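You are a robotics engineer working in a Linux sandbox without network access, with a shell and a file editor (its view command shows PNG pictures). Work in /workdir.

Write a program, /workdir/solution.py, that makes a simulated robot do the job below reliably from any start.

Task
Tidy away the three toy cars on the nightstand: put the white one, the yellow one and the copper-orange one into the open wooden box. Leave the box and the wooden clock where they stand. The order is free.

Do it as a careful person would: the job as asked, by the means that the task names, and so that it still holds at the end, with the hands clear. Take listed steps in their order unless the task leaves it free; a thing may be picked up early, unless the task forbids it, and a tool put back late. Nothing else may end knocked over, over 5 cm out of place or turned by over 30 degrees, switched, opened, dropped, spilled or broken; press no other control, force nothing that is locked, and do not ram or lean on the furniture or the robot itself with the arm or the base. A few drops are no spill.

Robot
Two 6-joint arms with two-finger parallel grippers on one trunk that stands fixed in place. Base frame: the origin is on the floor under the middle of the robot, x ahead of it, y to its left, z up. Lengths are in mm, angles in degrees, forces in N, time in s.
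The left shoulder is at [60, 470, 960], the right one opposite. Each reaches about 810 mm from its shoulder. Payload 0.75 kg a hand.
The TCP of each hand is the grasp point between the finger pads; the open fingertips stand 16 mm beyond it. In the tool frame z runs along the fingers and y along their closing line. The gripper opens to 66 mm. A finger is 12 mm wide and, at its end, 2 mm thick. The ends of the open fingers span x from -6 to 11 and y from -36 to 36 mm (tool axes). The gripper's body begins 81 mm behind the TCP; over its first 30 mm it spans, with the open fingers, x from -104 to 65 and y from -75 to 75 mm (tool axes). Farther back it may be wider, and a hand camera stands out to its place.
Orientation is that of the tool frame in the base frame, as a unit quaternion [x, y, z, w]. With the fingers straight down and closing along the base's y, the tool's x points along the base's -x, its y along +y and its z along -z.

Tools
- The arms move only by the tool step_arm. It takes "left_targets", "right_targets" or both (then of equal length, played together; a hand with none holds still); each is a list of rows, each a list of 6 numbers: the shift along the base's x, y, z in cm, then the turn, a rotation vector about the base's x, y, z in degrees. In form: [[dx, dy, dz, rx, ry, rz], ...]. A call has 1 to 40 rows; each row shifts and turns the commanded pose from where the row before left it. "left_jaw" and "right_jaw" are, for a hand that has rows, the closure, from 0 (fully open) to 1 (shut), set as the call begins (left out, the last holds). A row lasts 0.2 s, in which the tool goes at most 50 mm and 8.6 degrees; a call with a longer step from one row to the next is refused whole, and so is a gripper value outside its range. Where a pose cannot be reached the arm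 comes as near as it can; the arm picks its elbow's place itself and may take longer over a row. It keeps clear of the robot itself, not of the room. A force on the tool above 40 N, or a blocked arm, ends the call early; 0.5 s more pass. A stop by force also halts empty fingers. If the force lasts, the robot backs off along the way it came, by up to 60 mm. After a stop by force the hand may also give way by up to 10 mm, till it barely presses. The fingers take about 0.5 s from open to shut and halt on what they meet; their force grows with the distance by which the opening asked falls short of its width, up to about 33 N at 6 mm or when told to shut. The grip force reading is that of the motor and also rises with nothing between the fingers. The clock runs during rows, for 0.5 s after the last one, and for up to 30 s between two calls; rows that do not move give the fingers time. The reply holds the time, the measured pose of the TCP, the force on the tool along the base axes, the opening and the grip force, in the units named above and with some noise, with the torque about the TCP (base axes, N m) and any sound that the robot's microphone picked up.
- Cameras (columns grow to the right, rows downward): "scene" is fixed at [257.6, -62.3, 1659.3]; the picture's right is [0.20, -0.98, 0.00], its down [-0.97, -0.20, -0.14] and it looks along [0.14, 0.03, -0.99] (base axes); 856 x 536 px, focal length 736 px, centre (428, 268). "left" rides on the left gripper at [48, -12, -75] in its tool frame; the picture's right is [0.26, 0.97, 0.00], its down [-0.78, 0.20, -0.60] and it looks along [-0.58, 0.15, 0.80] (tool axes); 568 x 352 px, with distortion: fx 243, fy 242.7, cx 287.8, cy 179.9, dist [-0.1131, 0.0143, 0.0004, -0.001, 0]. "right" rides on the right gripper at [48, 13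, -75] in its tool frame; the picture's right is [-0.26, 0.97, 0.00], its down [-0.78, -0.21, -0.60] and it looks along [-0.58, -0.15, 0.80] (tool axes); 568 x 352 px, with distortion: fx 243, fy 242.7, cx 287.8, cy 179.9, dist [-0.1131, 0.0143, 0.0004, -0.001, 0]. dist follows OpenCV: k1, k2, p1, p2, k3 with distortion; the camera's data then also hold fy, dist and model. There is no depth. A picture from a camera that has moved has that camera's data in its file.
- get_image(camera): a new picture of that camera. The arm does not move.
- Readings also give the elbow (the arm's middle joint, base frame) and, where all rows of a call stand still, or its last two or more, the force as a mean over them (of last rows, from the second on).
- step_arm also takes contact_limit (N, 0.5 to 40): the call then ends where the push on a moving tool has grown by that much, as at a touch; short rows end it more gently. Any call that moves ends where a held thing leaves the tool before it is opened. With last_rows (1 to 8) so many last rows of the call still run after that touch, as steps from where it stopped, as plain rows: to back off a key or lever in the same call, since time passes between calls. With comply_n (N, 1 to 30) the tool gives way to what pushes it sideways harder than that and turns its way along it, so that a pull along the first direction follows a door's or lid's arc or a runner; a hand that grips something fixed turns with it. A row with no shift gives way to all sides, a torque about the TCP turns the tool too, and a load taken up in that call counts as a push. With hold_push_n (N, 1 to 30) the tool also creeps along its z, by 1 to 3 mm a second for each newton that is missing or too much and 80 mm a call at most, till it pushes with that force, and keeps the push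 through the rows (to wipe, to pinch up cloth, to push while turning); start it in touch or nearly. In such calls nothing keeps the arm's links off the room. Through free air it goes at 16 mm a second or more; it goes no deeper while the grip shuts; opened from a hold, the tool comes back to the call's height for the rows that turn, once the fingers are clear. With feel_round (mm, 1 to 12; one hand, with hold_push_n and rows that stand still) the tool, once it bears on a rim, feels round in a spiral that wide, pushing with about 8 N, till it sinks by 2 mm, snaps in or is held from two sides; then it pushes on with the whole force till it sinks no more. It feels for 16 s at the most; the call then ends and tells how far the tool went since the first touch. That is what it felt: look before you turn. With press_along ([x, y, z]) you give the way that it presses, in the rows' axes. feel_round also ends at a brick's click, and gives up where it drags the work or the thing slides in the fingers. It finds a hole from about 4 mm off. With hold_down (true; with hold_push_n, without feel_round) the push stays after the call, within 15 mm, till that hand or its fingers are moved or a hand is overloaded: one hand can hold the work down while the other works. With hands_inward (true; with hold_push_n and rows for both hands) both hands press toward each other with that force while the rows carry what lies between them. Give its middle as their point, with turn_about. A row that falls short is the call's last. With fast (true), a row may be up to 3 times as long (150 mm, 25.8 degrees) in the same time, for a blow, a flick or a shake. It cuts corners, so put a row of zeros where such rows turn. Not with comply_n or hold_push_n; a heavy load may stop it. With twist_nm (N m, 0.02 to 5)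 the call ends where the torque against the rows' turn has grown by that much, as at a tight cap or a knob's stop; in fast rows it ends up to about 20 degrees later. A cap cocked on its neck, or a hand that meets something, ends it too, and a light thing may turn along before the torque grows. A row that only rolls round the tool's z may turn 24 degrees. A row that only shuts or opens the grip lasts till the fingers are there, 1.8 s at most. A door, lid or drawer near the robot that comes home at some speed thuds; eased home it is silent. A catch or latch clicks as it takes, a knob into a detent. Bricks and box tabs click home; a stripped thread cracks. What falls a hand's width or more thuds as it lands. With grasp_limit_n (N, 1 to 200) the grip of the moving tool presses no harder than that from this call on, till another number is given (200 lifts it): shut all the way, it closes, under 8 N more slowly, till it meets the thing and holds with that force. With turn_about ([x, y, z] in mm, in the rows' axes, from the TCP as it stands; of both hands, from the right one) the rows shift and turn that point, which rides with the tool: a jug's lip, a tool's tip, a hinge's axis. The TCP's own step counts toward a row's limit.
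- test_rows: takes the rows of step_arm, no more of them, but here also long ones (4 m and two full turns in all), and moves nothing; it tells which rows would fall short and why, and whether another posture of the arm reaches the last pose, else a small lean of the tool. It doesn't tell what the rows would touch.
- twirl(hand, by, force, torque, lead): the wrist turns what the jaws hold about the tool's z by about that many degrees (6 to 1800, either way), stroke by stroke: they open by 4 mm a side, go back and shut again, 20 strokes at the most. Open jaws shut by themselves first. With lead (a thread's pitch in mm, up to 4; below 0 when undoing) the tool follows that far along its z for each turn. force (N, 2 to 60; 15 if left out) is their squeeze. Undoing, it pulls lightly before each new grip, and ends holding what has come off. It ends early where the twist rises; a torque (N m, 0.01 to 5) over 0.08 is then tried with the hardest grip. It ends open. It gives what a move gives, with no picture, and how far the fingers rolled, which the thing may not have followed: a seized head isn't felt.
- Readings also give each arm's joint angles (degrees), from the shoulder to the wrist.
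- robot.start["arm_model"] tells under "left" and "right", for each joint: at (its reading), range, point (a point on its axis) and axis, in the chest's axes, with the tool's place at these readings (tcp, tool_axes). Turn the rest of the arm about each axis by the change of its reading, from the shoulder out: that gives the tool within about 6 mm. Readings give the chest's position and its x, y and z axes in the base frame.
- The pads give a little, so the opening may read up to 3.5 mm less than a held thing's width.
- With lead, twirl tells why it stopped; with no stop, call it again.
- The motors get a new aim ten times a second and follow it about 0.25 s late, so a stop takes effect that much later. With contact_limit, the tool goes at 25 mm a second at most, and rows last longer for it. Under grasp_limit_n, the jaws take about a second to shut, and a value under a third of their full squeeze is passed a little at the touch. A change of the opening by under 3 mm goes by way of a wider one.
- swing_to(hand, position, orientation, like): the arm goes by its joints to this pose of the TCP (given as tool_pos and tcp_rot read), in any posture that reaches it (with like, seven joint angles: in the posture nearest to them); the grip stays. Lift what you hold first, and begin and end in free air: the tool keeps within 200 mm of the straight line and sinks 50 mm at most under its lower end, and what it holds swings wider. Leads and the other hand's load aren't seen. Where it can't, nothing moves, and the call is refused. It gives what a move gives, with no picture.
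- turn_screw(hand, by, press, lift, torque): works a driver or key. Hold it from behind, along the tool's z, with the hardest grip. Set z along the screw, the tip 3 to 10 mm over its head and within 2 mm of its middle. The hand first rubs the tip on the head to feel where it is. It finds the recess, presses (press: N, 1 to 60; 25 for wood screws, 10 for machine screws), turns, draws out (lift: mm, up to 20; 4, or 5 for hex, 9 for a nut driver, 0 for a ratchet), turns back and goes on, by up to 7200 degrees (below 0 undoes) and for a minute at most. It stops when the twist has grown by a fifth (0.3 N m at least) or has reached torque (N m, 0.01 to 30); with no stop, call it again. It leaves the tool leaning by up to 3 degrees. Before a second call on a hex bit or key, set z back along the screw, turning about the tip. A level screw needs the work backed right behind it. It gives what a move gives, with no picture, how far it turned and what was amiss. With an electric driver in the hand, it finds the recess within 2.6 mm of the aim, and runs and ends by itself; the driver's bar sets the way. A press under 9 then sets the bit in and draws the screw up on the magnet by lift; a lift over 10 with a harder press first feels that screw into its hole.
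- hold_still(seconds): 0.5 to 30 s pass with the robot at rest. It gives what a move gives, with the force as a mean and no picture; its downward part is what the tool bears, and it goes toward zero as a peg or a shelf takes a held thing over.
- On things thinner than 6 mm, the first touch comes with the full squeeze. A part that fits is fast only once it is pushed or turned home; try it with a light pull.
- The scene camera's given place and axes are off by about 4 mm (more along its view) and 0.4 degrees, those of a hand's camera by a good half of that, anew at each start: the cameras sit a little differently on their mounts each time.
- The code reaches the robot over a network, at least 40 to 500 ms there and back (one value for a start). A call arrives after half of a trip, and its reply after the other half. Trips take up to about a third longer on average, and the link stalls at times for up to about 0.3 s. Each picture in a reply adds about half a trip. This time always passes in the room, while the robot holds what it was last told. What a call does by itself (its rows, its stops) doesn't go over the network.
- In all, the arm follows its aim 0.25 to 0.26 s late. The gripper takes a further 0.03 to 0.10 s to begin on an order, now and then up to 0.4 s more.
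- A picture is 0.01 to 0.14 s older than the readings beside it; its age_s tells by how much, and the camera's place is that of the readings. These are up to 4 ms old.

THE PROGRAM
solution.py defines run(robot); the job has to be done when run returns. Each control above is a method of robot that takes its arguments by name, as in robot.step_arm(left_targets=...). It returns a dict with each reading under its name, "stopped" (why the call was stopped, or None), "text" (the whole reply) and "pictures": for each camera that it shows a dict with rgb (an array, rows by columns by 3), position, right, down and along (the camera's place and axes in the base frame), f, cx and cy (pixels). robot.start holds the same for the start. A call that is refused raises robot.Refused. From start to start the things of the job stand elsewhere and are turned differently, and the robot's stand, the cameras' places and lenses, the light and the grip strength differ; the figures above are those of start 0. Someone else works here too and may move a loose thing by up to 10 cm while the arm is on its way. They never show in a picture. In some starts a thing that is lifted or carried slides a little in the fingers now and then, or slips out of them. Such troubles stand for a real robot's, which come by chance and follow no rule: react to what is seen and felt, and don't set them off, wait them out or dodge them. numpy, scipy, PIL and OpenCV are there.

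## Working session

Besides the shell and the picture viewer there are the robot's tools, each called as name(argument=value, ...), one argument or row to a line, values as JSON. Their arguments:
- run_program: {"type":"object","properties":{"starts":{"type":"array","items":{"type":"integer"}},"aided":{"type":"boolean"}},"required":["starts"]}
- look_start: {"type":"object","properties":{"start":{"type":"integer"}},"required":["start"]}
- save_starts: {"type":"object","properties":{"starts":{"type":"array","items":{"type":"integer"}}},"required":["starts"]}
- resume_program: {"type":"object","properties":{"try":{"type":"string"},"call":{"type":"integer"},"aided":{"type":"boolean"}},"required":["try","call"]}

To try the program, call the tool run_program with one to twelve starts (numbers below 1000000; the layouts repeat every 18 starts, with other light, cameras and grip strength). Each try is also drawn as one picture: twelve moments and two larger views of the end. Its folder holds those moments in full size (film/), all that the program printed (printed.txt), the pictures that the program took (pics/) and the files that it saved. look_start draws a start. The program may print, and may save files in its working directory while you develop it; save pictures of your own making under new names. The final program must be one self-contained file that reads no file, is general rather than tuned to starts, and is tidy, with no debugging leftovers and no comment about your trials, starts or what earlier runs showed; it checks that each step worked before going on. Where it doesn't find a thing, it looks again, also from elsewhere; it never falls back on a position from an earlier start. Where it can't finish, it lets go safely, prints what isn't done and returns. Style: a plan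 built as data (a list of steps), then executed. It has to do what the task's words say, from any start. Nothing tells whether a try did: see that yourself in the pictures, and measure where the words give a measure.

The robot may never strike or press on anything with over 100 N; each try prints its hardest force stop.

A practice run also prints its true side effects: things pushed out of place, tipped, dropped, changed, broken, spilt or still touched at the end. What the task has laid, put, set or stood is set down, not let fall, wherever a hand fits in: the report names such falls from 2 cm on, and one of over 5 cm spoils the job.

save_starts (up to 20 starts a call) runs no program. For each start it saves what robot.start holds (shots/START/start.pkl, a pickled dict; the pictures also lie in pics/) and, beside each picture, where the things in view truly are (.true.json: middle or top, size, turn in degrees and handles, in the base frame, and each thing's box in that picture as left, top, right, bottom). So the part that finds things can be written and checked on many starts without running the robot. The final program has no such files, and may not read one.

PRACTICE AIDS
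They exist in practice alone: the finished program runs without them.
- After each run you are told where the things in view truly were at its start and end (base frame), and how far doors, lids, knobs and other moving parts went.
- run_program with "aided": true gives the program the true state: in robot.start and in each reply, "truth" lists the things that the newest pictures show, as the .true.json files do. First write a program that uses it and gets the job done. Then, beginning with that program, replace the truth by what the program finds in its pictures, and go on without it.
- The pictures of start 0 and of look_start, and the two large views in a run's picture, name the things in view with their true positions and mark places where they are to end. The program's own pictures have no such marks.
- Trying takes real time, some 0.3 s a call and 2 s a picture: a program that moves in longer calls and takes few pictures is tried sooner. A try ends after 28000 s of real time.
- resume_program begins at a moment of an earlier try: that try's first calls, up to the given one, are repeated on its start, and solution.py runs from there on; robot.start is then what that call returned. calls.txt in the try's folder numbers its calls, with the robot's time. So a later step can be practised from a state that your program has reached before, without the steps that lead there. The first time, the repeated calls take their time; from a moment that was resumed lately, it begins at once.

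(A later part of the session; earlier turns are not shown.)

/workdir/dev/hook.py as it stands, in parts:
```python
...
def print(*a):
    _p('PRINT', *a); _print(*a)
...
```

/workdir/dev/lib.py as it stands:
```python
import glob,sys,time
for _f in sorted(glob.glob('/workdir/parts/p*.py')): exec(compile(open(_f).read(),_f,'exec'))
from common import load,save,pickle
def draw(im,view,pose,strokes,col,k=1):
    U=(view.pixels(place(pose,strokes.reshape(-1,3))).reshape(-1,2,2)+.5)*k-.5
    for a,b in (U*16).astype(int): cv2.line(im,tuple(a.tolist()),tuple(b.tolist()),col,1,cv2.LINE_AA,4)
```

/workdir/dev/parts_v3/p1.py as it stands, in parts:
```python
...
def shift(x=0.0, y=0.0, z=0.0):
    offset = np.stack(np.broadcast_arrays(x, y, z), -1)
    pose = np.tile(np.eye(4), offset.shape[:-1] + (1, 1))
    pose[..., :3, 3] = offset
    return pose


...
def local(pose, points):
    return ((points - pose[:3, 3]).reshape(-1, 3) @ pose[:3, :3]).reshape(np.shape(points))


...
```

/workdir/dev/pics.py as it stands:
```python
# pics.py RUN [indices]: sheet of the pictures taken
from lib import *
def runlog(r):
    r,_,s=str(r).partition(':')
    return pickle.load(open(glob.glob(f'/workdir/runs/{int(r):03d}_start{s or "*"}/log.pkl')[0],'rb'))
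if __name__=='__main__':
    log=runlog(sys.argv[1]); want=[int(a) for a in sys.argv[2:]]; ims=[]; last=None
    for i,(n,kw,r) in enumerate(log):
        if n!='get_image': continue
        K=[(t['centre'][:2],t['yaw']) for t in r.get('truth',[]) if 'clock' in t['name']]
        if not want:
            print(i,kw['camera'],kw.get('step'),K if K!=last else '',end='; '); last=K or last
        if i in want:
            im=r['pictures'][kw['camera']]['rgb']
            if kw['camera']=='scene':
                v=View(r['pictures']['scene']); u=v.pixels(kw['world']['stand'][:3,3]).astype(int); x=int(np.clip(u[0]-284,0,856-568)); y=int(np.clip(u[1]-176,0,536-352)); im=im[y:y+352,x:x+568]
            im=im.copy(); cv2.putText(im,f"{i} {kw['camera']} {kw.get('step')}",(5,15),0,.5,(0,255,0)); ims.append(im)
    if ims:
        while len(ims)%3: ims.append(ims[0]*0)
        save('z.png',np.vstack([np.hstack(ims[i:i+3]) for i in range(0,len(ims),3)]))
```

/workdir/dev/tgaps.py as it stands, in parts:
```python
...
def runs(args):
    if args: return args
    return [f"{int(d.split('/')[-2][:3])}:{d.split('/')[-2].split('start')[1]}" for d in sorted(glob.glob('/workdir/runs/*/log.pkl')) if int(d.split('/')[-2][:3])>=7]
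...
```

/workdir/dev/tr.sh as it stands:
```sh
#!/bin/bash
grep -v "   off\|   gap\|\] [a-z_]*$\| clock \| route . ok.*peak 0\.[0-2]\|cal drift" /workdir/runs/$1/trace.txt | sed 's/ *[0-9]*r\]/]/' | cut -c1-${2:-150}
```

```bash
cd /workdir/dev && export OMP_NUM_THREADS=1 OPENBLAS_NUM_THREADS=1 && python pics.py 9:12; echo; cat out/plan_moved.txt | grep -B4 "STUCK\| [1-9]\.[0-9][0-9] " | cut -c1-150 | head -60
```

```text
1 scene find_room [([616.0, -324.0], -90.0)]; 6 scene find_room ; 7 scene look ; 12 right choose_grip ; 14 right close_in ; 27 right choose_place ; 40 right confirm ; 44 scene look ; 48 left choose_grip ; 52 left close_in ; 63 left check_load ; 76 left confirm ; 79 scene look ; 84 right choose_grip []; 86 right close_in []; 101 right choose_place ; 116 right confirm ; 120 scene look ; 124 left choose_grip ; 126 left close_in ; 131 scene look ; 135 left choose_grip ; 137 left close_in ; 152 left check_load ; 166 left confirm ; 169 scene look ; 175 right choose_grip []; 177 right close_in []; 188 right choose_place ; 205 scene look ; 
  y[561  46] l rel 0.70 -30->-30 at [415  39] |grip L119 B51 K256 C124 o82 J2 |rest L124 B55 K280 C92 o75 J7
  y[415  39] r BOX 0.28 30->29 at [-19 -43] |grip L78 B55 K280 C92 o86 J6 |rest L22 B12 K118 C3 o138 J10
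=== 9 seed 1 box [439. 202.] 101 moved yellow to [459. 335.]
  w[254 357] l BOX 0.58 -20->-22 at [23 43] |grip L48 B72 K312 C108 o29 J11 |rest L35 B11 K202 C73 o66 J27
  y[459 335] l BOX 1.19 -30->-32 at [-27  26] |grip L14 B8 K193 C49 o84 J2 |rest L34 B6 K179 C1 o70 J2
  c[588  70] l BOX 1.24 40->41 at [ 19 -44] |grip L34 B6 K103 C57 o151 J0 |rest L19 B11 K129 C6 o125 J18
--
  y[315 -11] r BOX 0.05 -10->-11 at [ 8 50] |grip L62 B37 K320 C138 o51 J5 |rest L59 B15 K179 C11 o48 J6
=== 11 seed 2 box [ 402. -223.] 81 moved yellow to [562.  26.]
  w[304   5] r BOX 0.14 0->-2 at [-1 46] |grip L63 B81 K325 C168 o37 J10 |rest L58 B19 K121 C113 o91 J18
  c[ 472 -346] r BOX 0.66 -20->-12 at [-1 -9] |grip L144 B11 K22 C98 o119 J4 |rest L47 B20 K62 C15 o149 J20
  y[562  26] l rel 1.15 -40->-30 at [314 -16] |grip L124 B133 K277 C180 o87 J0 |rest L167 B85 K337 C133 o56 J14
  y[314 -16] r BOX 0.19 -10->-11 at [-10 -62] |grip L62 B81 K315 C138 o50 J6 |rest L30 B12 K53 C6 o147 J22
=== 12 seed 2 box [455. -85.] 76 moved yellow to [572.  49.]
  c[ 464 -313] r BOX 0.67 30->35 at [-23 -14] |grip L62 B63 K79 C265 o147 J16 |rest L42 B12 K156 C91 o123 J6
  w[390  80] l BOX 0.41 20->19 at [ 6 45] |grip L134 B25 K335 C133 o87 J14 |rest L77 B7 K222 C7 o140 J1
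  y[572  49] l rel 1.40 40->40 at [315  39] |grip L124 B16 K252 C77 o67 J1 |rest L178 B30 K370 C87 o37 J6
--
  w[353  71] r BOX 0.16 20->15 at [-2  9] |grip L104 B113 K340 C162 o52 J3 |rest L42 B12 K94 C10 o134 J9
=== 3 seed 3 box [ 388. -157.] -102 moved white to [442. -58.]
  y[430  48] r BOX 0.34 -30->-26 at [-9 -2] |grip L71 B40 K297 C35 o62 J3 |rest L54 B13 K126 C48 o110 J3
  c[ 472 -368] r BOX 0.31 30->33 at [ 8 55] |grip L45 B26 K23 C98 o142 J24 |rest L40 B13 K122 C9 o114 J22
  w[442 -58] l rel 1.06 -30->-30 at [315 -11] |grip L110 B7 K249 C35 o112 J4 |rest L168 B21 K343 C91 o57 J14
--
  w[390 -11] r BOX 0.27 30->31 at [-13 -56] |grip L98 B58 K272 C78 o70 J5 |rest L22 B11 K116 C3 o134 J4
=== 9 seed 3 box [439. 202.] 101 moved yellow to [472. 406.]
  w[254 357] l BOX 0.64 -20->-23 at [24 41] |grip L48 B72 K312 C84 o29 J11 |rest L35 B12 K202 C144 o66 J26
  y[472 406] l BOX 0.79 -30->-31 at [-25  29] |grip L20 B52 K219 C97 o67 J1 |rest L36 B9 K181 C2 o68 J3
  c[588  70] l BOX 1.24 40->43 at [ 19 -43] |grip L34 B6 K103 C59 o151 J0 |rest L21 B7 K130 C5 o121 J17
--
  w[315  14] r BOX 0.06 0->4 at [5 6] |grip L57 B67 K370 C109 o63 J8 |rest L87 B20 K190 C10 o67 J10
=== 15 seed 3 box [425. -86.] 112 moved yellow to [589.  13.]
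  w[378  67] r BOX 0.43 -20->-22 at [ 1 10] |grip L75 B27 K304 C153 o40 J3 |rest L33 B11 K197 C137 o123 J11
  c[ 522 -266] r BOX 0.30 -20->-23 at [-11  56] |grip L47 B58 K31 C108 o105 J6 |rest L32 B9 K214 C4 o101 J11
  STUCK {'yellow': [589.0, 13.0]}
```

```bash
cd /workdir/dev && export OMP_NUM_THREADS=1 OPENBLAS_NUM_THREADS=1 && python pics.py 9:12 135 137 152 175 177 188; python - <<'E'
from pics import *
for R,rng,h in (('9:12',range(137,153),'left'),('9:12',range(177,198),'right'),('8:7',range(150,165),'right')):
  log=runlog(R)
  for i in rng:
    n,kw,r=log[i]; T=r.get('truth') or []
    if n=='get_image': continue
    p=np.array(r[h+'_tool_pos'])
    t=min([t for t in T if 'toy' in t['name']],key=lambda t:np.hypot(*(p[:2]-t['centre'][:2])),default=None)
    print(R,i,kw['step'],p,r.get(h+'_force'),r.get(h+'_finger_gap'),t and (t['centre'],t['yaw'],t['tilt']))
E
```

```text
9:12 138 grip [588.9  84.3 718. ] [-16.4, 15.8, 7.8] 50.5 ([599.0, 75.0, 703.0], -153.0, 0)
9:12 139 grip [591.4  84.4 714.2] [-15.4, 14.8, 8.9] 50.5 ([599.0, 75.0, 703.0], -153.0, 0)
9:12 140 grip [593.1  83.6 712.9] [-16.3, 16.8, 9.1] 50.5 ([599.0, 75.0, 703.0], -153.0, 0)
9:12 141 grip [594.2  83.3 710.5] [-15.7, 16.1, 8.5] 50.5 ([599.0, 75.0, 703.0], -153.0, 0)
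9:12 142 grip [596.8  82.5 708.2] [-17.4, 15.9, 8.4] 50.5 ([599.0, 75.0, 703.0], -153.0, 0)
9:12 143 grip [598.8  82.2 705.6] [-16.7, 16.3, 9.2] 50.5 ([599.0, 75.0, 703.0], -153.0, 0)
9:12 144 grip [599.9  81.5 705.7] [-18.9, 15.9, 10.0] 50.5 ([599.0, 75.0, 703.0], -153.0, 0)
9:12 145 grip [601.7  80.2 705.6] [-23.8, 20.1, 14.4] 51.0 ([598.0, 74.0, 703.0], -155.0, 0)
9:12 146 grip [600.2  82.2 705.4] [18.8, -18.2, -5.7] 50.8 ([598.0, 74.0, 703.0], -155.0, 0)
9:12 147 grip [604.6  95.4 706.8] [1.7, 2.1, 5.4] 20.2 ([645.0, 83.0, 700.0], 170.0, 8)
9:12 148 lift [606.5  95.3 726.2] [6.9, -6.9, -9.7] 20.1 ([647.0, 83.0, 720.0], 170.0, 8)
9:12 149 carry [509.5  36.1 799.3] [17.3, -15.8, -6.2] 20.1 ([541.0, 9.0, 786.0], 145.0, 21)
9:12 150 carry [375.2  13.2 837. ] [11.9, -11.3, -8.8] 20.1 ([393.0, -25.0, 828.0], 124.0, 37)
9:12 151 carry [306.7  81.2 753. ] [2.4, -2.1, 3.9] 20.1 ([303.0, 36.0, 743.0], 93.0, 9)
9:12 178 grip [309.9  -8.4 715.6] [0.7, 5.3, 4.2] 50.7 ([313.0, -7.0, 703.0], 94.0, 0)
9:12 179 grip [310.1 -10.3 712.8] [2.3, 5.6, 4.1] 50.7 ([313.0, -7.0, 703.0], 94.0, 0)
9:12 180 grip [310.5 -11.  710.1] [0.9, 4.9, 5.6] 50.7 ([313.0, -7.0, 703.0], 94.0, 0)
9:12 181 grip [310.7 -10.8 709.9] [1.0, 9.3, 8.6] 49.8 ([313.0, -7.0, 703.0], 94.0, 0)
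9:12 182 grip [310.8 -10.7 709.9] [-3.4, 2.5, 12.1] 49.6 ([313.0, -7.0, 703.0], 94.0, 0)
9:12 183 grip [310.4 -11.  710. ] [-2.8, -4.6, 2.5] 50.4 ([313.0, -7.0, 703.0], 94.0, 0)
9:12 184 grip [310.  -11.9 711.1] [-9.2, -21.0, 4.7] 33.1 ([311.0, -9.0, 704.0], 97.0, 0)
9:12 185 lift [310.9 -12.3 732.2] [5.0, 13.2, -10.0] 33.1 ([312.0, -9.0, 725.0], 97.0, 0)
9:12 186 carry [386.2 -42.3 805.2] [7.9, 21.1, -7.1] 33.1 ([389.0, -34.0, 802.0], 88.0, 32)
9:12 187 carry [ 507.7 -104.2  797.2] [8.1, 12.1, -10.5] 33.1 ([509.0, -91.0, 794.0], 136.0, 39)
9:12 189 choose_place [ 510.1 -110.8  793.9] [8.7, 11.7, -11.3] 33.1 ([511.0, -97.0, 791.0], 140.0, 41)
9:12 190 set_down [507.6 -97.2 731.6] [-11.2, -11.9, 6.1] 33.1 ([509.0, -89.0, 727.0], 150.0, 18)
9:12 191 set_down [ 507.9 -102.5  727.5] [11.2, 13.8, -8.7] 33.1 ([510.0, -95.0, 723.0], 150.0, 17)
9:12 192 set_down [ 508.8 -101.6  724.3] [-10.2, -13.6, 6.1] 33.1 ([511.0, -94.0, 720.0], 150.0, 17)
9:12 193 set_down [ 509.3 -100.5  722.4] [-7.1, -11.1, 6.8] 33.1 ([511.0, -93.0, 718.0], 149.0, 17)
9:12 194 set_down [ 509.6 -100.7  722. ] [-11.0, -10.5, 8.4] 33.1 ([512.0, -93.0, 718.0], 149.0, 18)
9:12 195 set_down [ 509.4 -101.2  721.6] [0.5, 1.9, -0.4] 33.1 ([511.0, -93.0, 717.0], 150.0, 17)
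9:12 196 let_go [ 509.3 -101.9  721.1] [8.1, 9.5, -2.1] 43.0 ([513.0, -94.0, 711.0], 150.0, 0)
9:12 197 let_go [512.8 -99.4 748. ] [10.8, 12.1, -10.7] 43.0 ([513.0, -94.0, 711.0], 150.0, 0)
8:7 150 grip [ 514.3 -306.3  713.8] [-10.3, -3.3, 8.2] 50.6 ([521.0, -307.0, 703.0], -161.0, 0)
8:7 151 grip [ 515.6 -305.5  711.3] [-10.1, -2.2, 9.8] 50.6 ([521.0, -307.0, 703.0], -161.0, 0)
8:7 152 grip [ 517.  -304.5  709.2] [-8.9, -3.5, 9.6] 50.6 ([521.0, -307.0, 703.0], -161.0, 0)
8:7 153 grip [ 518.5 -303.6  708.7] [-13.6, -5.7, 13.4] 50.3 ([521.0, -307.0, 703.0], -161.0, 0)
8:7 154 grip [ 520.1 -303.2  708.4] [-20.0, -7.2, 20.7] 49.8 ([521.0, -307.0, 703.0], -161.0, 0)
8:7 155 grip [ 520.2 -303.1  708.3] [0.4, -0.7, 6.6] 49.8 ([521.0, -307.0, 703.0], -161.0, 0)
8:7 156 grip [ 520.  -303.1  708.4] [6.7, 3.0, -0.2] 50.2 ([521.0, -307.0, 703.0], -161.0, 0)
8:7 157 grip [ 519.7 -303.   708.6] [12.8, 5.4, -5.1] 50.5 ([521.0, -307.0, 703.0], -161.0, 0)
8:7 158 grip [ 517.3 -303.4  708.8] [14.2, 4.5, -7.8] 50.8 ([521.0, -307.0, 703.0], -161.0, 0)
8:7 159 grip [ 516.3 -305.   708.6] [9.5, 1.2, -0.7] 31.8 ([521.0, -309.0, 703.0], -158.0, 0)
8:7 160 lift [ 516.5 -305.2  728. ] [10.0, 1.0, -13.8] 31.7 ([521.0, -309.0, 722.0], -158.0, 0)
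8:7 161 carry [ 435.9 -238.3  815.5] [-11.6, -2.1, 7.6] 31.7 ([443.0, -236.0, 814.0], -108.0, 28)
8:7 162 carry [500.8 -73.2 796.7] [-13.6, -9.3, 5.4] 31.7 ([508.0, -72.0, 796.0], -87.0, 36)
8:7 164 choose_place [500.3 -72.8 798.1] [16.9, 8.1, -12.4] 31.7 ([508.0, -71.0, 797.0], -86.0, 36)
```

View /workdir/dev/z.png

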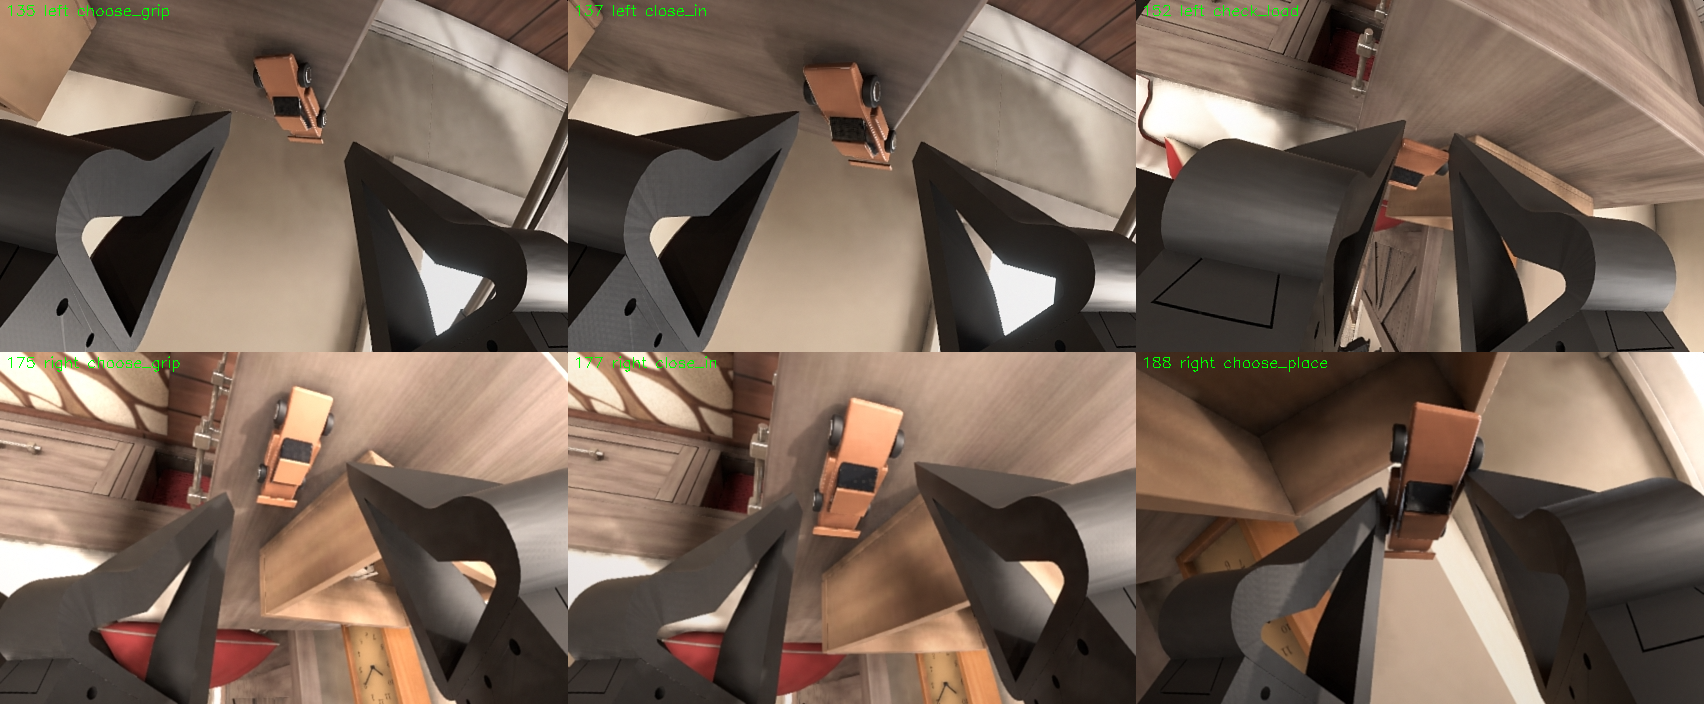

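```bash
cd /workdir && cp solution.py dev/sol_v4.py && sed -n '144,149p' runs/009_start12/calls.txt | cut -c1-200; cat > dev/exp_close.py <<'E'
import numpy as np
H, MODE = '@H', '@MODE'
def run(robot):
    robot.get_image(camera=H)
    def go(rows, tag, **kw):
        r = robot.step_arm(**{H + '_targets': rows}, **kw); p = np.array(r[H + '_tool_pos'])
        t = min([t for t in r['truth'] if 'toy' in t['name']], key=lambda t: np.hypot(*(p[:2] - t['centre'][:2])))
        print(tag, r['t'], p, r[H + '_force'], r[H + '_finger_gap'], r[H + '_grip_force'], t['centre'], t['yaw'], t['tilt'], r['stopped']); return r
    Z = [[0] * 6]; J = H + '_jaw'
    r = go(Z, 'start')
    if 'up' in MODE:
        z0 = r[H + '_tool_pos'][2]
        for _ in range(8):
            r = go([[0, 0, .15, 0, 0, 0]], 'up')
            if r[H + '_tool_pos'][2] > z0 + .8: break
    if 'slow' in MODE:
        go(Z, 'slow', **{J: 1}, grasp_limit_n=4); go(Z * 3, 'wait'); go(Z * 3, 'full', **{J: 1}, grasp_limit_n=200)
    elif 'steps' in MODE:
        for g in (46, 42, 38, 34, 30, 26): go(Z, 'gap%d' % g, **{J: 1 - g / 66})
        go(Z * 3, 'full', **{J: 1})
    else:
        go(Z * 4, 'shut', **{J: 1})
    go([[0, 0, 1, 0, 0, 0]] * 3, 'lift')
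E
cat > dev/exp.sh <<'E'
#!/bin/bash
sed "s/@H/$1/; s/@MODE/$2/" /workdir/dev/exp_close.py > /workdir/solution.py
E
chmod +x dev/exp.sh; dev/exp.sh left slow
```

```text
144 332.1 s step_arm
145 332.9 s step_arm
146 333.6 s step_arm
147 339.8 s step_arm
148 341.2 s step_arm
149 346.9 s step_arm
```

resume_program(
  try="009_start12",
  call=146,
  aided=true,
)

```text
start 12: the program ran to its end; ended at 344 s after 6 calls; force stops 0; side effects: car copper is still touched; car copper front axle is still touched; picture: runs/010_start12/film.png
truly, at the start (base frame, mm): toy car middle [390.0, 80.0, 703.0], turned -15.0 degrees; wooden box middle [455.0, -85.0, 724.0], turned 76.0 degrees; toy car middle [492.0, 51.0, 703.0], turned -154.0 degrees; toy car middle [464.0, -313.0, 703.0], turned 149.0 degrees; wooden clock middle [616.0, -324.0, 791.0], turned -90.0 degrees; rear wheel middle [482.0, -324.0, 697.0], turned to 0.0 degrees (shut 0.0, open 360.0); front wheel middle [446.0, -302.0, 697.0], turned to 0.0 degrees (shut 0.0, open 360.0); rear wheel middle [370.0, 86.0, 697.0], turned to 0.0 degrees (shut 0.0, open 360.0); front wheel middle [410.0, 74.0, 697.0], turned to 0.0 degrees (shut 0.0, open 360.0); front wheel middle [473.0, 42.0, 697.0], turned to -0.0 degrees (shut 0.0, open 360.0); cage pendant middle [470.0, -130.0, 1248.0], turned -90.0 degrees; rear wheel middle [511.0, 60.0, 697.0], turned to -0.0 degrees (shut 0.0, open 360.0)
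truly, at the end (base frame, mm): toy car middle [414.0, -98.0, 711.0], turned 149.0 degrees; wooden box middle [454.0, -86.0, 724.0], turned 77.0 degrees; toy car middle [606.0, 80.0, 710.0], turned 177.0 degrees; toy car middle [425.0, -55.0, 711.0], turned 171.0 degrees; front wheel middle [585.0, 82.0, 704.0], turned to -983.4 degrees (shut 0.0, open 360.0); rear wheel middle [627.0, 79.0, 703.0], turned to -1014.7 degrees (shut 0.0, open 360.0); rear wheel middle [446.0, -59.0, 705.0], turned to -10.9 degrees (shut 0.0, open 360.0); front wheel middle [404.0, -52.0, 705.0], turned to -1.9 degrees (shut 0.0, open 360.0); rear wheel middle [432.0, -109.0, 705.0], turned to -14.1 degrees (shut 0.0, open 360.0); front wheel middle [396.0, -87.0, 705.0], turned to 8.7 degrees (shut 0.0, open 360.0); top nightstand drawer middle [417.0, -179.0, 523.0], slid to -0.0 (shut 0.0, open 250.0); wooden clock middle [616.0, -324.0, 791.0], turned -90.0 degrees
truly, parts that move: rear wheel turns from 0 (shut) to 360 (open) degrees: 0 at the start, 0 to 0 on the way, 0 at the end; front wheel turns from 0 (shut) to 360 (open) degrees: 0 at the start, 0 to 0 on the way, 0 at the end; rear wheel turns from 0 (shut) to 360 (open) degrees: 0 at the start, 0 to 0 on the way, 0 at the end; front wheel turns from 0 (shut) to 360 (open) degrees: 0 at the start, 0 to 0 on the way, 0 at the end; front wheel turns from 0 (shut) to 360 (open) degrees: -0 at the start, -0 to -0 on the way, -0 at the end; rear wheel turns from 0 (shut) to 360 (open) degrees: -0 at the start, -0 to -0 on the way, -0 at the end; top nightstand drawer slides from 0 (shut) to 250 (open) mm: -0 at the start, -0 to -0 on the way, -0 at the end; middle nightstand drawer slides from 0 (shut) to 250 (open) mm: 0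 at the start, 0 to 0 on the way, 0 at the end
start 334.7 [599.8  82.8 705.2] [18.9, -16.5, -5.2] 50.8 1.2 [598.0, 74.0, 703.0] -155.0 0 None
slow 340.2 [598.7  82.8 705.6] [3.4, -3.3, -0.7] 46.4 2.3 [598.0, 74.0, 703.0] -155.0 0 None
wait 341.4 [598.6  82.9 705.6] [4.0, -3.9, -2.2] 46.4 1.7 [598.0, 74.0, 703.0] -155.0 0 None
full 342.6 [601.1  91.4 706.3] [-2.0, 1.9, 8.4] 27.8 31.6 [613.0, 84.0, 703.0] 179.0 0 None
lift 343.8 [594.8  87.8 713.1] [16.6, -14.7, -13.1] 27.1 33.0 [606.0, 80.0, 709.0] 177.0 2 None
```

```bash
cd /workdir && dev/exp.sh left up
```

```text
(no output)
```

resume_program(
  try="009_start12",
  call=146,
  aided=true,
)

```text
start 12: the program ran to its end; ended at 344 s after 12 calls; force stops 0; side effects: car copper is still touched; car copper front axle is still touched; picture: runs/011_start12/film.png
truly, at the start (base frame, mm): toy car middle [390.0, 80.0, 703.0], turned -15.0 degrees; wooden box middle [455.0, -85.0, 724.0], turned 76.0 degrees; toy car middle [492.0, 51.0, 703.0], turned -154.0 degrees; toy car middle [464.0, -313.0, 703.0], turned 149.0 degrees; wooden clock middle [616.0, -324.0, 791.0], turned -90.0 degrees; rear wheel middle [482.0, -324.0, 697.0], turned to 0.0 degrees (shut 0.0, open 360.0); front wheel middle [446.0, -302.0, 697.0], turned to 0.0 degrees (shut 0.0, open 360.0); rear wheel middle [370.0, 86.0, 697.0], turned to 0.0 degrees (shut 0.0, open 360.0); front wheel middle [410.0, 74.0, 697.0], turned to 0.0 degrees (shut 0.0, open 360.0); front wheel middle [473.0, 42.0, 697.0], turned to -0.0 degrees (shut 0.0, open 360.0); cage pendant middle [470.0, -130.0, 1248.0], turned -90.0 degrees; rear wheel middle [511.0, 60.0, 697.0], turned to -0.0 degrees (shut 0.0, open 360.0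)
truly, at the end (base frame, mm): toy car middle [414.0, -98.0, 711.0], turned 149.0 degrees; wooden box middle [454.0, -86.0, 724.0], turned 77.0 degrees; toy car middle [603.0, 81.0, 721.0], turned 177.0 degrees; toy car middle [425.0, -55.0, 711.0], turned 171.0 degrees; front wheel middle [582.0, 82.0, 715.0], turned to -979.9 degrees (shut 0.0, open 360.0); rear wheel middle [624.0, 80.0, 715.0], turned to -1014.5 degrees (shut 0.0, open 360.0); rear wheel middle [446.0, -59.0, 705.0], turned to -10.9 degrees (shut 0.0, open 360.0); front wheel middle [404.0, -52.0, 705.0], turned to -1.9 degrees (shut 0.0, open 360.0); rear wheel middle [432.0, -109.0, 705.0], turned to -14.1 degrees (shut 0.0, open 360.0); front wheel middle [396.0, -87.0, 705.0], turned to 8.7 degrees (shut 0.0, open 360.0); top nightstand drawer middle [417.0, -179.0, 523.0], slid to -0.0 (shut 0.0, open 250.0); wooden clock middle [616.0, -324.0, 791.0], turned -90.0 degrees
truly, parts that move: rear wheel turns from 0 (shut) to 360 (open) degrees: 0 at the start, 0 to 0 on the way, 0 at the end; front wheel turns from 0 (shut) to 360 (open) degrees: 0 at the start, 0 to 0 on the way, 0 at the end; rear wheel turns from 0 (shut) to 360 (open) degrees: 0 at the start, 0 to 0 on the way, 0 at the end; front wheel turns from 0 (shut) to 360 (open) degrees: 0 at the start, 0 to 0 on the way, 0 at the end; front wheel turns from 0 (shut) to 360 (open) degrees: -0 at the start, -0 to -0 on the way, -0 at the end; rear wheel turns from 0 (shut) to 360 (open) degrees: -0 at the start, -0 to -0 on the way, -0 at the end; rear wheel turns from 0 (shut) to 360 (open) degrees: -919.4 at the start, -919.4 to -919.4 on the way, -919.4 at the end; front wheel turns from 0 (shut) to 360 (open) degrees: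 -890.6 at the start, -890.6 to -890.6 on the way, -890.6 at the end
start 334.7 [599.8  82.8 705.2] [18.9, -16.5, -5.2] 50.8 1.2 [598.0, 74.0, 703.0] -155.0 0 None
up 335.4 [599.7  82.8 705.3] [7.3, -6.3, -2.3] 50.8 0.8 [598.0, 74.0, 703.0] -155.0 0 None
up 336.2 [599.2  83.  705.5] [19.0, -16.7, -6.1] 50.8 0.9 [598.0, 74.0, 703.0] -155.0 0 None
up 336.9 [598.9  83.2 705.5] [9.6, -7.6, -5.1] 50.7 1.4 [598.0, 74.0, 703.0] -155.0 0 None
up 337.7 [598.6  83.6 705.5] [16.7, -16.0, -7.9] 50.7 1.3 [598.0, 74.0, 703.0] -155.0 0 None
up 338.5 [598.2  83.9 705.6] [7.0, -5.6, -4.5] 50.7 0.3 [598.0, 74.0, 703.0] -155.0 0 None
up 339.2 [597.9  84.1 705.6] [10.5, -8.6, -6.7] 50.7 0.8 [598.0, 74.0, 703.0] -155.0 0 None
up 340.0 [597.5  84.6 705.6] [13.7, -12.7, -7.2] 50.7 0.7 [598.0, 74.0, 703.0] -155.0 0 None
up 340.7 [597.1  84.9 705.8] [12.4, -9.6, -8.3] 50.7 0.9 [598.0, 74.0, 703.0] -155.0 0 None
shut 342.7 [598.1  91.7 706.6] [0.0, 2.4, 0.9] 27.0 32.0 [608.0, 85.0, 703.0] 177.0 1 None
lift 343.9 [593.   88.  724.9] [17.0, -14.9, -13.1] 27.0 32.2 [603.0, 81.0, 721.0] 177.0 1 None
```

```bash
cd /workdir && dev/tr.sh 009_start16 140 | grep -v "cars r0 . ([^;]*;$\|sighted box" | sed -n '28,60p'; cd dev; python - <<'E'
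from pics import *
for R in ('9:16','7:13'):
  log=runlog(R)
  for i,(n,kw,r) in enumerate(log):
    if r.get('stopped'):
        print(r['text'][:900])
        for j in range(i-3,i+2):
            n,kw,r=log[j]; h='left' if 'left_targets' in log[i][1] else 'right'
            p=np.array(r[h+'_tool_pos']); t=min([t for t in r['truth'] if 'toy' in t['name']],key=lambda t:np.hypot(*(p[:2]-t['centre'][:2])),default=None)
            print(R,j,kw['step'],r['t'],p,r.get(h+'_finger_gap'),t and (t['centre'],t['yaw'],t['tilt']))
E
```

```text
[ 87  239s]  box (432,-161,691|5) err(8,3|0) 0.40
[ 87  239s]  cars r0 w (438,-165,709|-171) err(9,3|-0) 0.82; y (441,-210,709|-172) err(10,5|1) 0.70; c (506,49,701|6) err(8,4|0) 0.59;
[ 87  239s] MOVE copper left cost 0.36 tilt -20->-20 grip (503,49,708|-1) rest (376,43,701|40) relay
[ 93  265s]  sighted (505,50,705|7) err(7,5|1) in tool [-4.7 -5.8 64.4]
[ 95  270s]  sighted (505,50,702|7) err(7,5|1) in tool [-2.3  1.7 34. ]
[ 95  270s] grip gripz 708.9 restz 708.1 tilt -20->-20 cost 0.32
[102  281s]    touch True z 708.0471094911327 steps [2.7 3.3 2.  0.4 0.1] Fz [ 6.  8.  8.  7. 11. -2.]
[106  291s] STOPPED stopped in row 11 (left hand): the held thing left the tool; the commanded pose is now the measured one
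[107  293s] PRINT Trouble: the copper car slipped out of the fingers
[110  300s]  box (432,-161,691|5) err(8,3|0) 0.40
[110  300s]  cars r0 w (438,-165,709|-171) err(9,3|-0) 0.82; y (441,-210,709|-173) err(10,5|0) 0.69; c (502,27,701|-11) err(8,4|1) 0.59;
[110  300s] MOVE copper left cost 0.31 tilt -30->-30 grip (498,28,708|-11) rest (326,43,701|80) relay
[114  320s]  sighted (501,27,703|-11) err(7,4|1) in tool [-1.4  2.  64.7]
[116  326s]  sighted (502,28,703|-11) err(8,5|1) in tool [-0.6  2.7 32.2]
[116  326s] grip gripz 710.2 restz 707.9 tilt -30->-30 cost 0.28
[125  339s]    touch True z 708.0918387694096 steps [ 2.4  3.5  2.8  2.1  1.2  0.6 -1.3] Fz [ 8.  7.  8.  7.  8. 12. 13. -4.]
[132  359s]   load 0.70 moved [ 3.4  0.4 -1.9] pitch -10 err(10,7|2)
[132  359s] set_down gripz 710.2 restz 707.9 tilt -30->-30 cost 0.28
[141  372s]    touch True z 712.8675831279056 steps [2.6 2.5 2.7 1.6 0.1 1. ] Fz [ 7.  8.  8.  8.  9. 12. -2.]
[146  379s]  sighted (328,38,700|-100) err(10,6|2) in tool [ 3.2 -1.6 70.6]
[149  387s]  box (432,-161,691|5) err(8,3|0) 0.39
[149  387s]  cars r0 w (438,-165,709|-171) err(9,3|-0) 0.82; y (441,-210,709|-173) err(10,5|0) 0.69; c (325,36,701|-101) err(7,4|1) 0.63;
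[149  387s] MOVE copper right cost 0.11 tilt -20->-24 grip (325,34,708|79) rest (435,-112,709|-170) BOX
[154  409s]  sighted (325,36,701|-102) err(7,4|0) in tool [ 3.3  0.7 70.3]
[156  415s]  sighted (325,36,701|-102) err(7,4|0) in tool [ 0.5 -2.1 30.3]
[156  415s] grip gripz 708.1 restz 716.9 tilt -20->-24 cost 0.09
[163  426s]    touch True z 709.4802553381454 steps [ 3.   4.   1.3  0.8 -0. ] Fz [ 8.  6.  7.  7. 14. -2.]
[170  446s]   load 0.58 moved [ 2.3 -1.2 -0.2] pitch 4 err(10,4|-1)
[171  458s] set_down gripz 708.1 restz 716.5 tilt -20->-19 cost 0.16
[180  474s]    touch True z 717.1821300503295 steps [3.4 3.5 3.3 1.6 0.3 0. ] Fz [ 5.  6.  7.  6.  6. 11. -3.]
[184  482s]  sighted (428,-111,709|178) err(9,5|0) in tool [-44.3  20.   79.7]
[184  482s]   PLACED wanted [-1. 49.] error [ 0.5 -1.2] yaw 0
[188  495s]  box (432,-162,691|5) err(8,2|0) 0.39
t: 291.0
left_tool_pos: [501.9, 32.9, 769.0]
left_tcp_rot: [0.897, 0.415, 0.082, 0.128]
left_force: [0.5, -0.2, 0.8]
left_wrist_torque: [0.22, 0.27, 0.09]
left_finger_gap: 0.4
left_grip_force: 19.2
left_joint angles: [46.0, 57.4, 0.0, 54.5, -5.2, 51.2, -81.7]
left_elbow: [254.8, 264.5, 1073.6]
right_tool_pos: [301.1, -463.8, 967.6]
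right_tcp_rot: [0.734, 0.676, -0.014, -0.057]
right_force: [1.3, -0.7, 2.3]
right_wrist_torque: [0.0, 0.36, 0.04]
right_finger_gap: 38.7
right_grip_force: 0.2
right_joint angles: [-1.5, -15.4, 0.0, 124.7, 3.7, 76.4, 92.2]
right_elbow: [38.6, -469.5, 1262.4]
left joints allow a turn about the tool's z of: [90.0, -250.0]
chest position: [0.0, -0.2, 959.8]
chest axes: [[1.0, 0.0, 0.0], [0.0, 1.0, 0.0], [0.0, 0.0, 1.0]]
stopped in row 11 (left hand): the held thing left the tool; the commanded pose is now the measured one
9:16 103 grip 282.9 [495.4  47.3 706.6] 26.6 ([496.0, 46.0, 703.0], -2.0, 0)
9:16 104 lift 284.4 [498.4  43.7 732.1] 26.7 ([499.0, 42.0, 729.0], -2.0, 1)
9:16 105 lift 285.7 [493.8  46.5 727.4] 26.7 ([495.0, 45.0, 724.0], -2.0, 0)
9:16 106 carry 291.0 [501.9  32.9 769. ] 0.4 ([494.0, 23.0, 703.0], -12.0, 0)
9:16 107 carry 292.7 [501.8  32.8 769. ] 0.4 ([494.0, 23.0, 703.0], -12.0, 0)
t: 241.1
left_tool_pos: [289.4, 387.1, 965.4]
left_tcp_rot: [-0.575, 0.817, 0.033, -0.024]
left_force: [-0.2, 0.1, -1.2]
left_mean force: [-0.47, -0.12, -0.31]
left_wrist_torque: [0.03, -0.03, -0.03]
left_finger_gap: 66.3
left_grip_force: 0.1
left_joint angles: [19.8, -15.4, 0.0, 125.0, 0.1, 75.1, 90.0]
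left_elbow: [35.2, 477.3, 1266.8]
right_tool_pos: [400.5, -428.4, 709.7]
right_tcp_rot: [0.33, 0.907, -0.093, 0.244]
right_force: [-0.9, 0.5, 0.1]
right_mean force: [-12.06, -1.71, 13.23]
right_wrist_torque: [-0.02, -0.09, 0.15]
right_finger_gap: 31.0
right_grip_force: 1.7
right_joint angles: [22.0, 34.2, 0.0, 132.8, -93.6, 26.6, 152.4]
right_elbow: [263.4, -388.9, 1175.3]
right joints allow a turn about the tool's z of: [20.0, -330.0]
chest position: [0.0, 0.0, 959.9]
chest axes: [[1.0, 0.0, 0.0], [0.0, 1.0, -0.0001], [0.0, 0.0001, 1.0]]
stops so far: 1, the hardest at 40 N
stopped in ro
7:13 93 grip 238.0 [ 402.4 -425.7  709.7] 51.1 ([409.0, -419.0, 703.0], -37.0, 0)
7:13 94 grip 239.0 [ 402.7 -425.6  709.5] 51.4 ([409.0, -419.0, 703.0], -37.0, 0)
7:13 95 grip 240.0 [ 402.3 -425.8  709.5] 50.9 ([409.0, -419.0, 703.0], -37.0, 0)
7:13 96 grip 241.1 [ 400.5 -428.4  709.7] 31.0 ([408.0, -421.0, 703.0], -37.0, 0)
7:13 97 grip 242.7 [ 400.3 -428.6  709.7] 30.3 ([408.0, -421.0, 703.0], -37.0, 0)
t: 448.6
left_tool_pos: [287.0, 386.9, 964.4]
left_tcp_rot: [0.17, 0.984, 0.01, -0.045]
left_force: [1.3, -0.5, 0.4]
left_wrist_torque: [0.01, 0.0, -0.02]
left_finger_gap: 39.6
left_grip_force: 0.1
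left_joint angles: [20.1, -15.4, 0.0, 125.2, -0.1, 75.5, 0.5]
left_elbow: [38.0, 480.6, 1264.9]
right_tool_pos: [337.4, -37.8, 827.1]
right_tcp_rot: [0.645, 0.734, 0.064, 0.205]
right_force: [-5.5, -15.5, 3.2]
right_wrist_torque: [-0.27, -0.06, -0.12]
right_finger_gap: 0.0
right_grip_force: 25.7
right_joint angles: [66.7, 40.9, 0.0, 76.7, -27.5, 65.2, 161.6]
right_elbow: [155.7, -248.3, 1148.2]
right joints allow a turn about the tool's z of: [10.0, -330.0]
chest position: [0.0, -0.1, 959.9]
chest axes: [[1.0, 0.0, 0.0], [0.0, 1.0, 0.0], [0.0, 0.0, 1.0]]
stops so far: 1, the hardest at 40 N
stopped in row 10 (right hand): the held thing left the tool; the commanded pose is now the measured one
7:13 183 grip 440.7 [317.1  29.1 709.1] 50.6 ([315.0, 31.0, 703.0], -84.0, 0)
7:13 184 grip 442.5 [316.7  29.6 708.9] 26.6 ([316.0, 32.0, 703.0], -84.0, 0)
7:13 185 lift 444.1 [316.4  27.4 728.1] 26.6 ([316.0, 30.0, 722.0], -84.0, 0)
7:13 186 carry 448.6 [337.4 -37.8 827.1] 0.0 ([327.0, 33.0, 703.0], -76.0, 0)
7:13 187 carry 450.3 [337.  -36.6 826.8] 0.0 ([327.0, 33.0, 703.0], -76.0, 0)
```

```bash
cd /workdir/dev && cat > tslide.py <<'E'
# how the held car moves in the tool's axes during each carry (truth against readings)
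from tgaps import *
for R in runs(sys.argv[1:]):
    log=runlog(R); cur=None
    for i,(n,kw,r) in enumerate(log):
        if n!='step_arm': continue
        h='left' if 'left_targets' in kw else 'right'
        P=shift(*r[h+'_tool_pos']); P[:3,:3]=Rotation.from_quat(r[h+'_tcp_rot']).as_matrix()
        t=min([t for t in r.get('truth') or [] if 'toy' in t['name']],key=lambda t:np.linalg.norm(P[:3,3]-t['centre']),default=None)
        if kw.get(h+'_jaw')==1: cur=[]
        if cur is not None and t and (kw['step'] in('lift','carry','choose_place') or not cur): cur.append((local(P,np.array(t['centre'])).round().astype(int).tolist(),r[h+'_finger_gap']))
        if cur and kw['step'] in('set_down','park'):
            print(R,i,' '.join(f'{p[0]},{p[2]}' for p,g in cur),'gap',cur[0][1],cur[-1][1]); cur=None
E
python tslide.py
```

```text
7:0 29 -2,3 -3,4 -3,5 -2,6 -3,6 gap 26.6 26.5
7:0 71 -2,7 -1,7 -3,7 -3,7 -2,7 -1,8 -2,8 -2,7 gap 26.9 26.6
7:0 105 3,8 3,8 6,11 8,11 gap 26.3 26.4
7:0 144 0,4 1,4 0,4 -3,6 -3,7 -1,6 -1,7 -1,7 -1,7 gap 26.3 26.3
7:13 30 -1,7 -2,7 -2,6 -7,0 -8,-2 -5,1 -5,2 gap 26.4 26.4
7:13 68 3,7 3,9 6,5 -2,5 -10,6 -4,10 0,13 gap 26.7 26.3
7:13 100 2,6 gap 31.0 31.0
7:13 121 5,5 4,4 -8,3 -12,7 2,12 6,12 gap 26.7 26.3
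7:13 154 4,6 4,6 4,7 5,6 gap 26.6 26.4
7:13 188 2,6 3,6 97,97 gap 26.6 0.0
7:13 211 4,6 4,6 5,-1 -1,-1 2,5 gap 26.1 26.1
7:13 256 3,6 2,6 5,5 11,8 10,7 gap 26.5 26.3
8:7 36 -2,5 -2,5 1,7 1,7 -2,3 -4,1 -5,2 gap 26.1 26.1
8:7 79 5,9 5,9 5,9 gap 26.5 26.5
8:7 123 0,5 0,6 0,5 -3,4 3,5 -1,5 gap 26.6 26.6
8:7 165 3,5 3,5 1,3 4,2 4,3 gap 31.8 31.7
8:9 73 3,12 2,12 1,11 0,10 2,11 2,11 gap 26.5 26.5
8:9 124 -14,4 -14,3 -12,2 -10,2 -12,4 -13,4 gap 26.7 26.3
9:12 29 -1,4 -1,4 -1,3 2,1 -4,4 -4,4 gap 26.4 26.4
9:12 64 -3,5 -2,4 -4,5 gap 26.8 26.8
9:12 103 -1,9 -1,9 -1,8 -4,5 -10,2 -7,2 -7,3 gap 26.5 26.5
9:12 153 -26,32 -27,31 -26,34 -21,37 -27,36 gap 20.2 20.1
9:12 190 4,6 4,6 8,2 6,4 5,4 gap 33.1 33.1
9:15 31 -2,6 -3,6 -4,6 -3,6 -3,6 gap 26.6 26.4
9:15 66 -2,4 -2,5 3,2 0,3 -4,3 -5,4 gap 26.4 26.4
9:15 99 -6,11 -6,11 -6,10 -5,9 gap 27.1 27.1
9:15 137 -4,8 -5,9 1,11 1,12 1,13 gap 26.4 26.4
9:16 30 4,5 4,5 7,-1 -6,2 -7,3 gap 26.9 26.3
9:16 69 0,5 0,5 0,4 -2,3 7,4 4,5 gap 26.3 26.3
9:16 108 -1,4 0,3 0,4 -15,63 gap 26.6 0.4
9:16 133 1,4 1,4 0,4 -1,7 2,9 4,9 gap 26.5 26.6
9:16 172 2,7 1,6 8,3 -5,1 -18,0 -8,1 -9,1 gap 26.8 26.4
9:27 29 2,7 1,7 -1,6 -3,6 1,6 1,5 gap 26.6 26.6
9:27 71 1,10 1,9 0,9 0,10 0,9 2,10 2,10 gap 26.6 26.6
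9:27 115 -17,22 -11,29 17,26 24,13 11,32 23,24 gap 29.4 29.4
9:27 184 -2,14 -3,15 -6,14 -4,16 -4,16 gap 26.8 26.8
```

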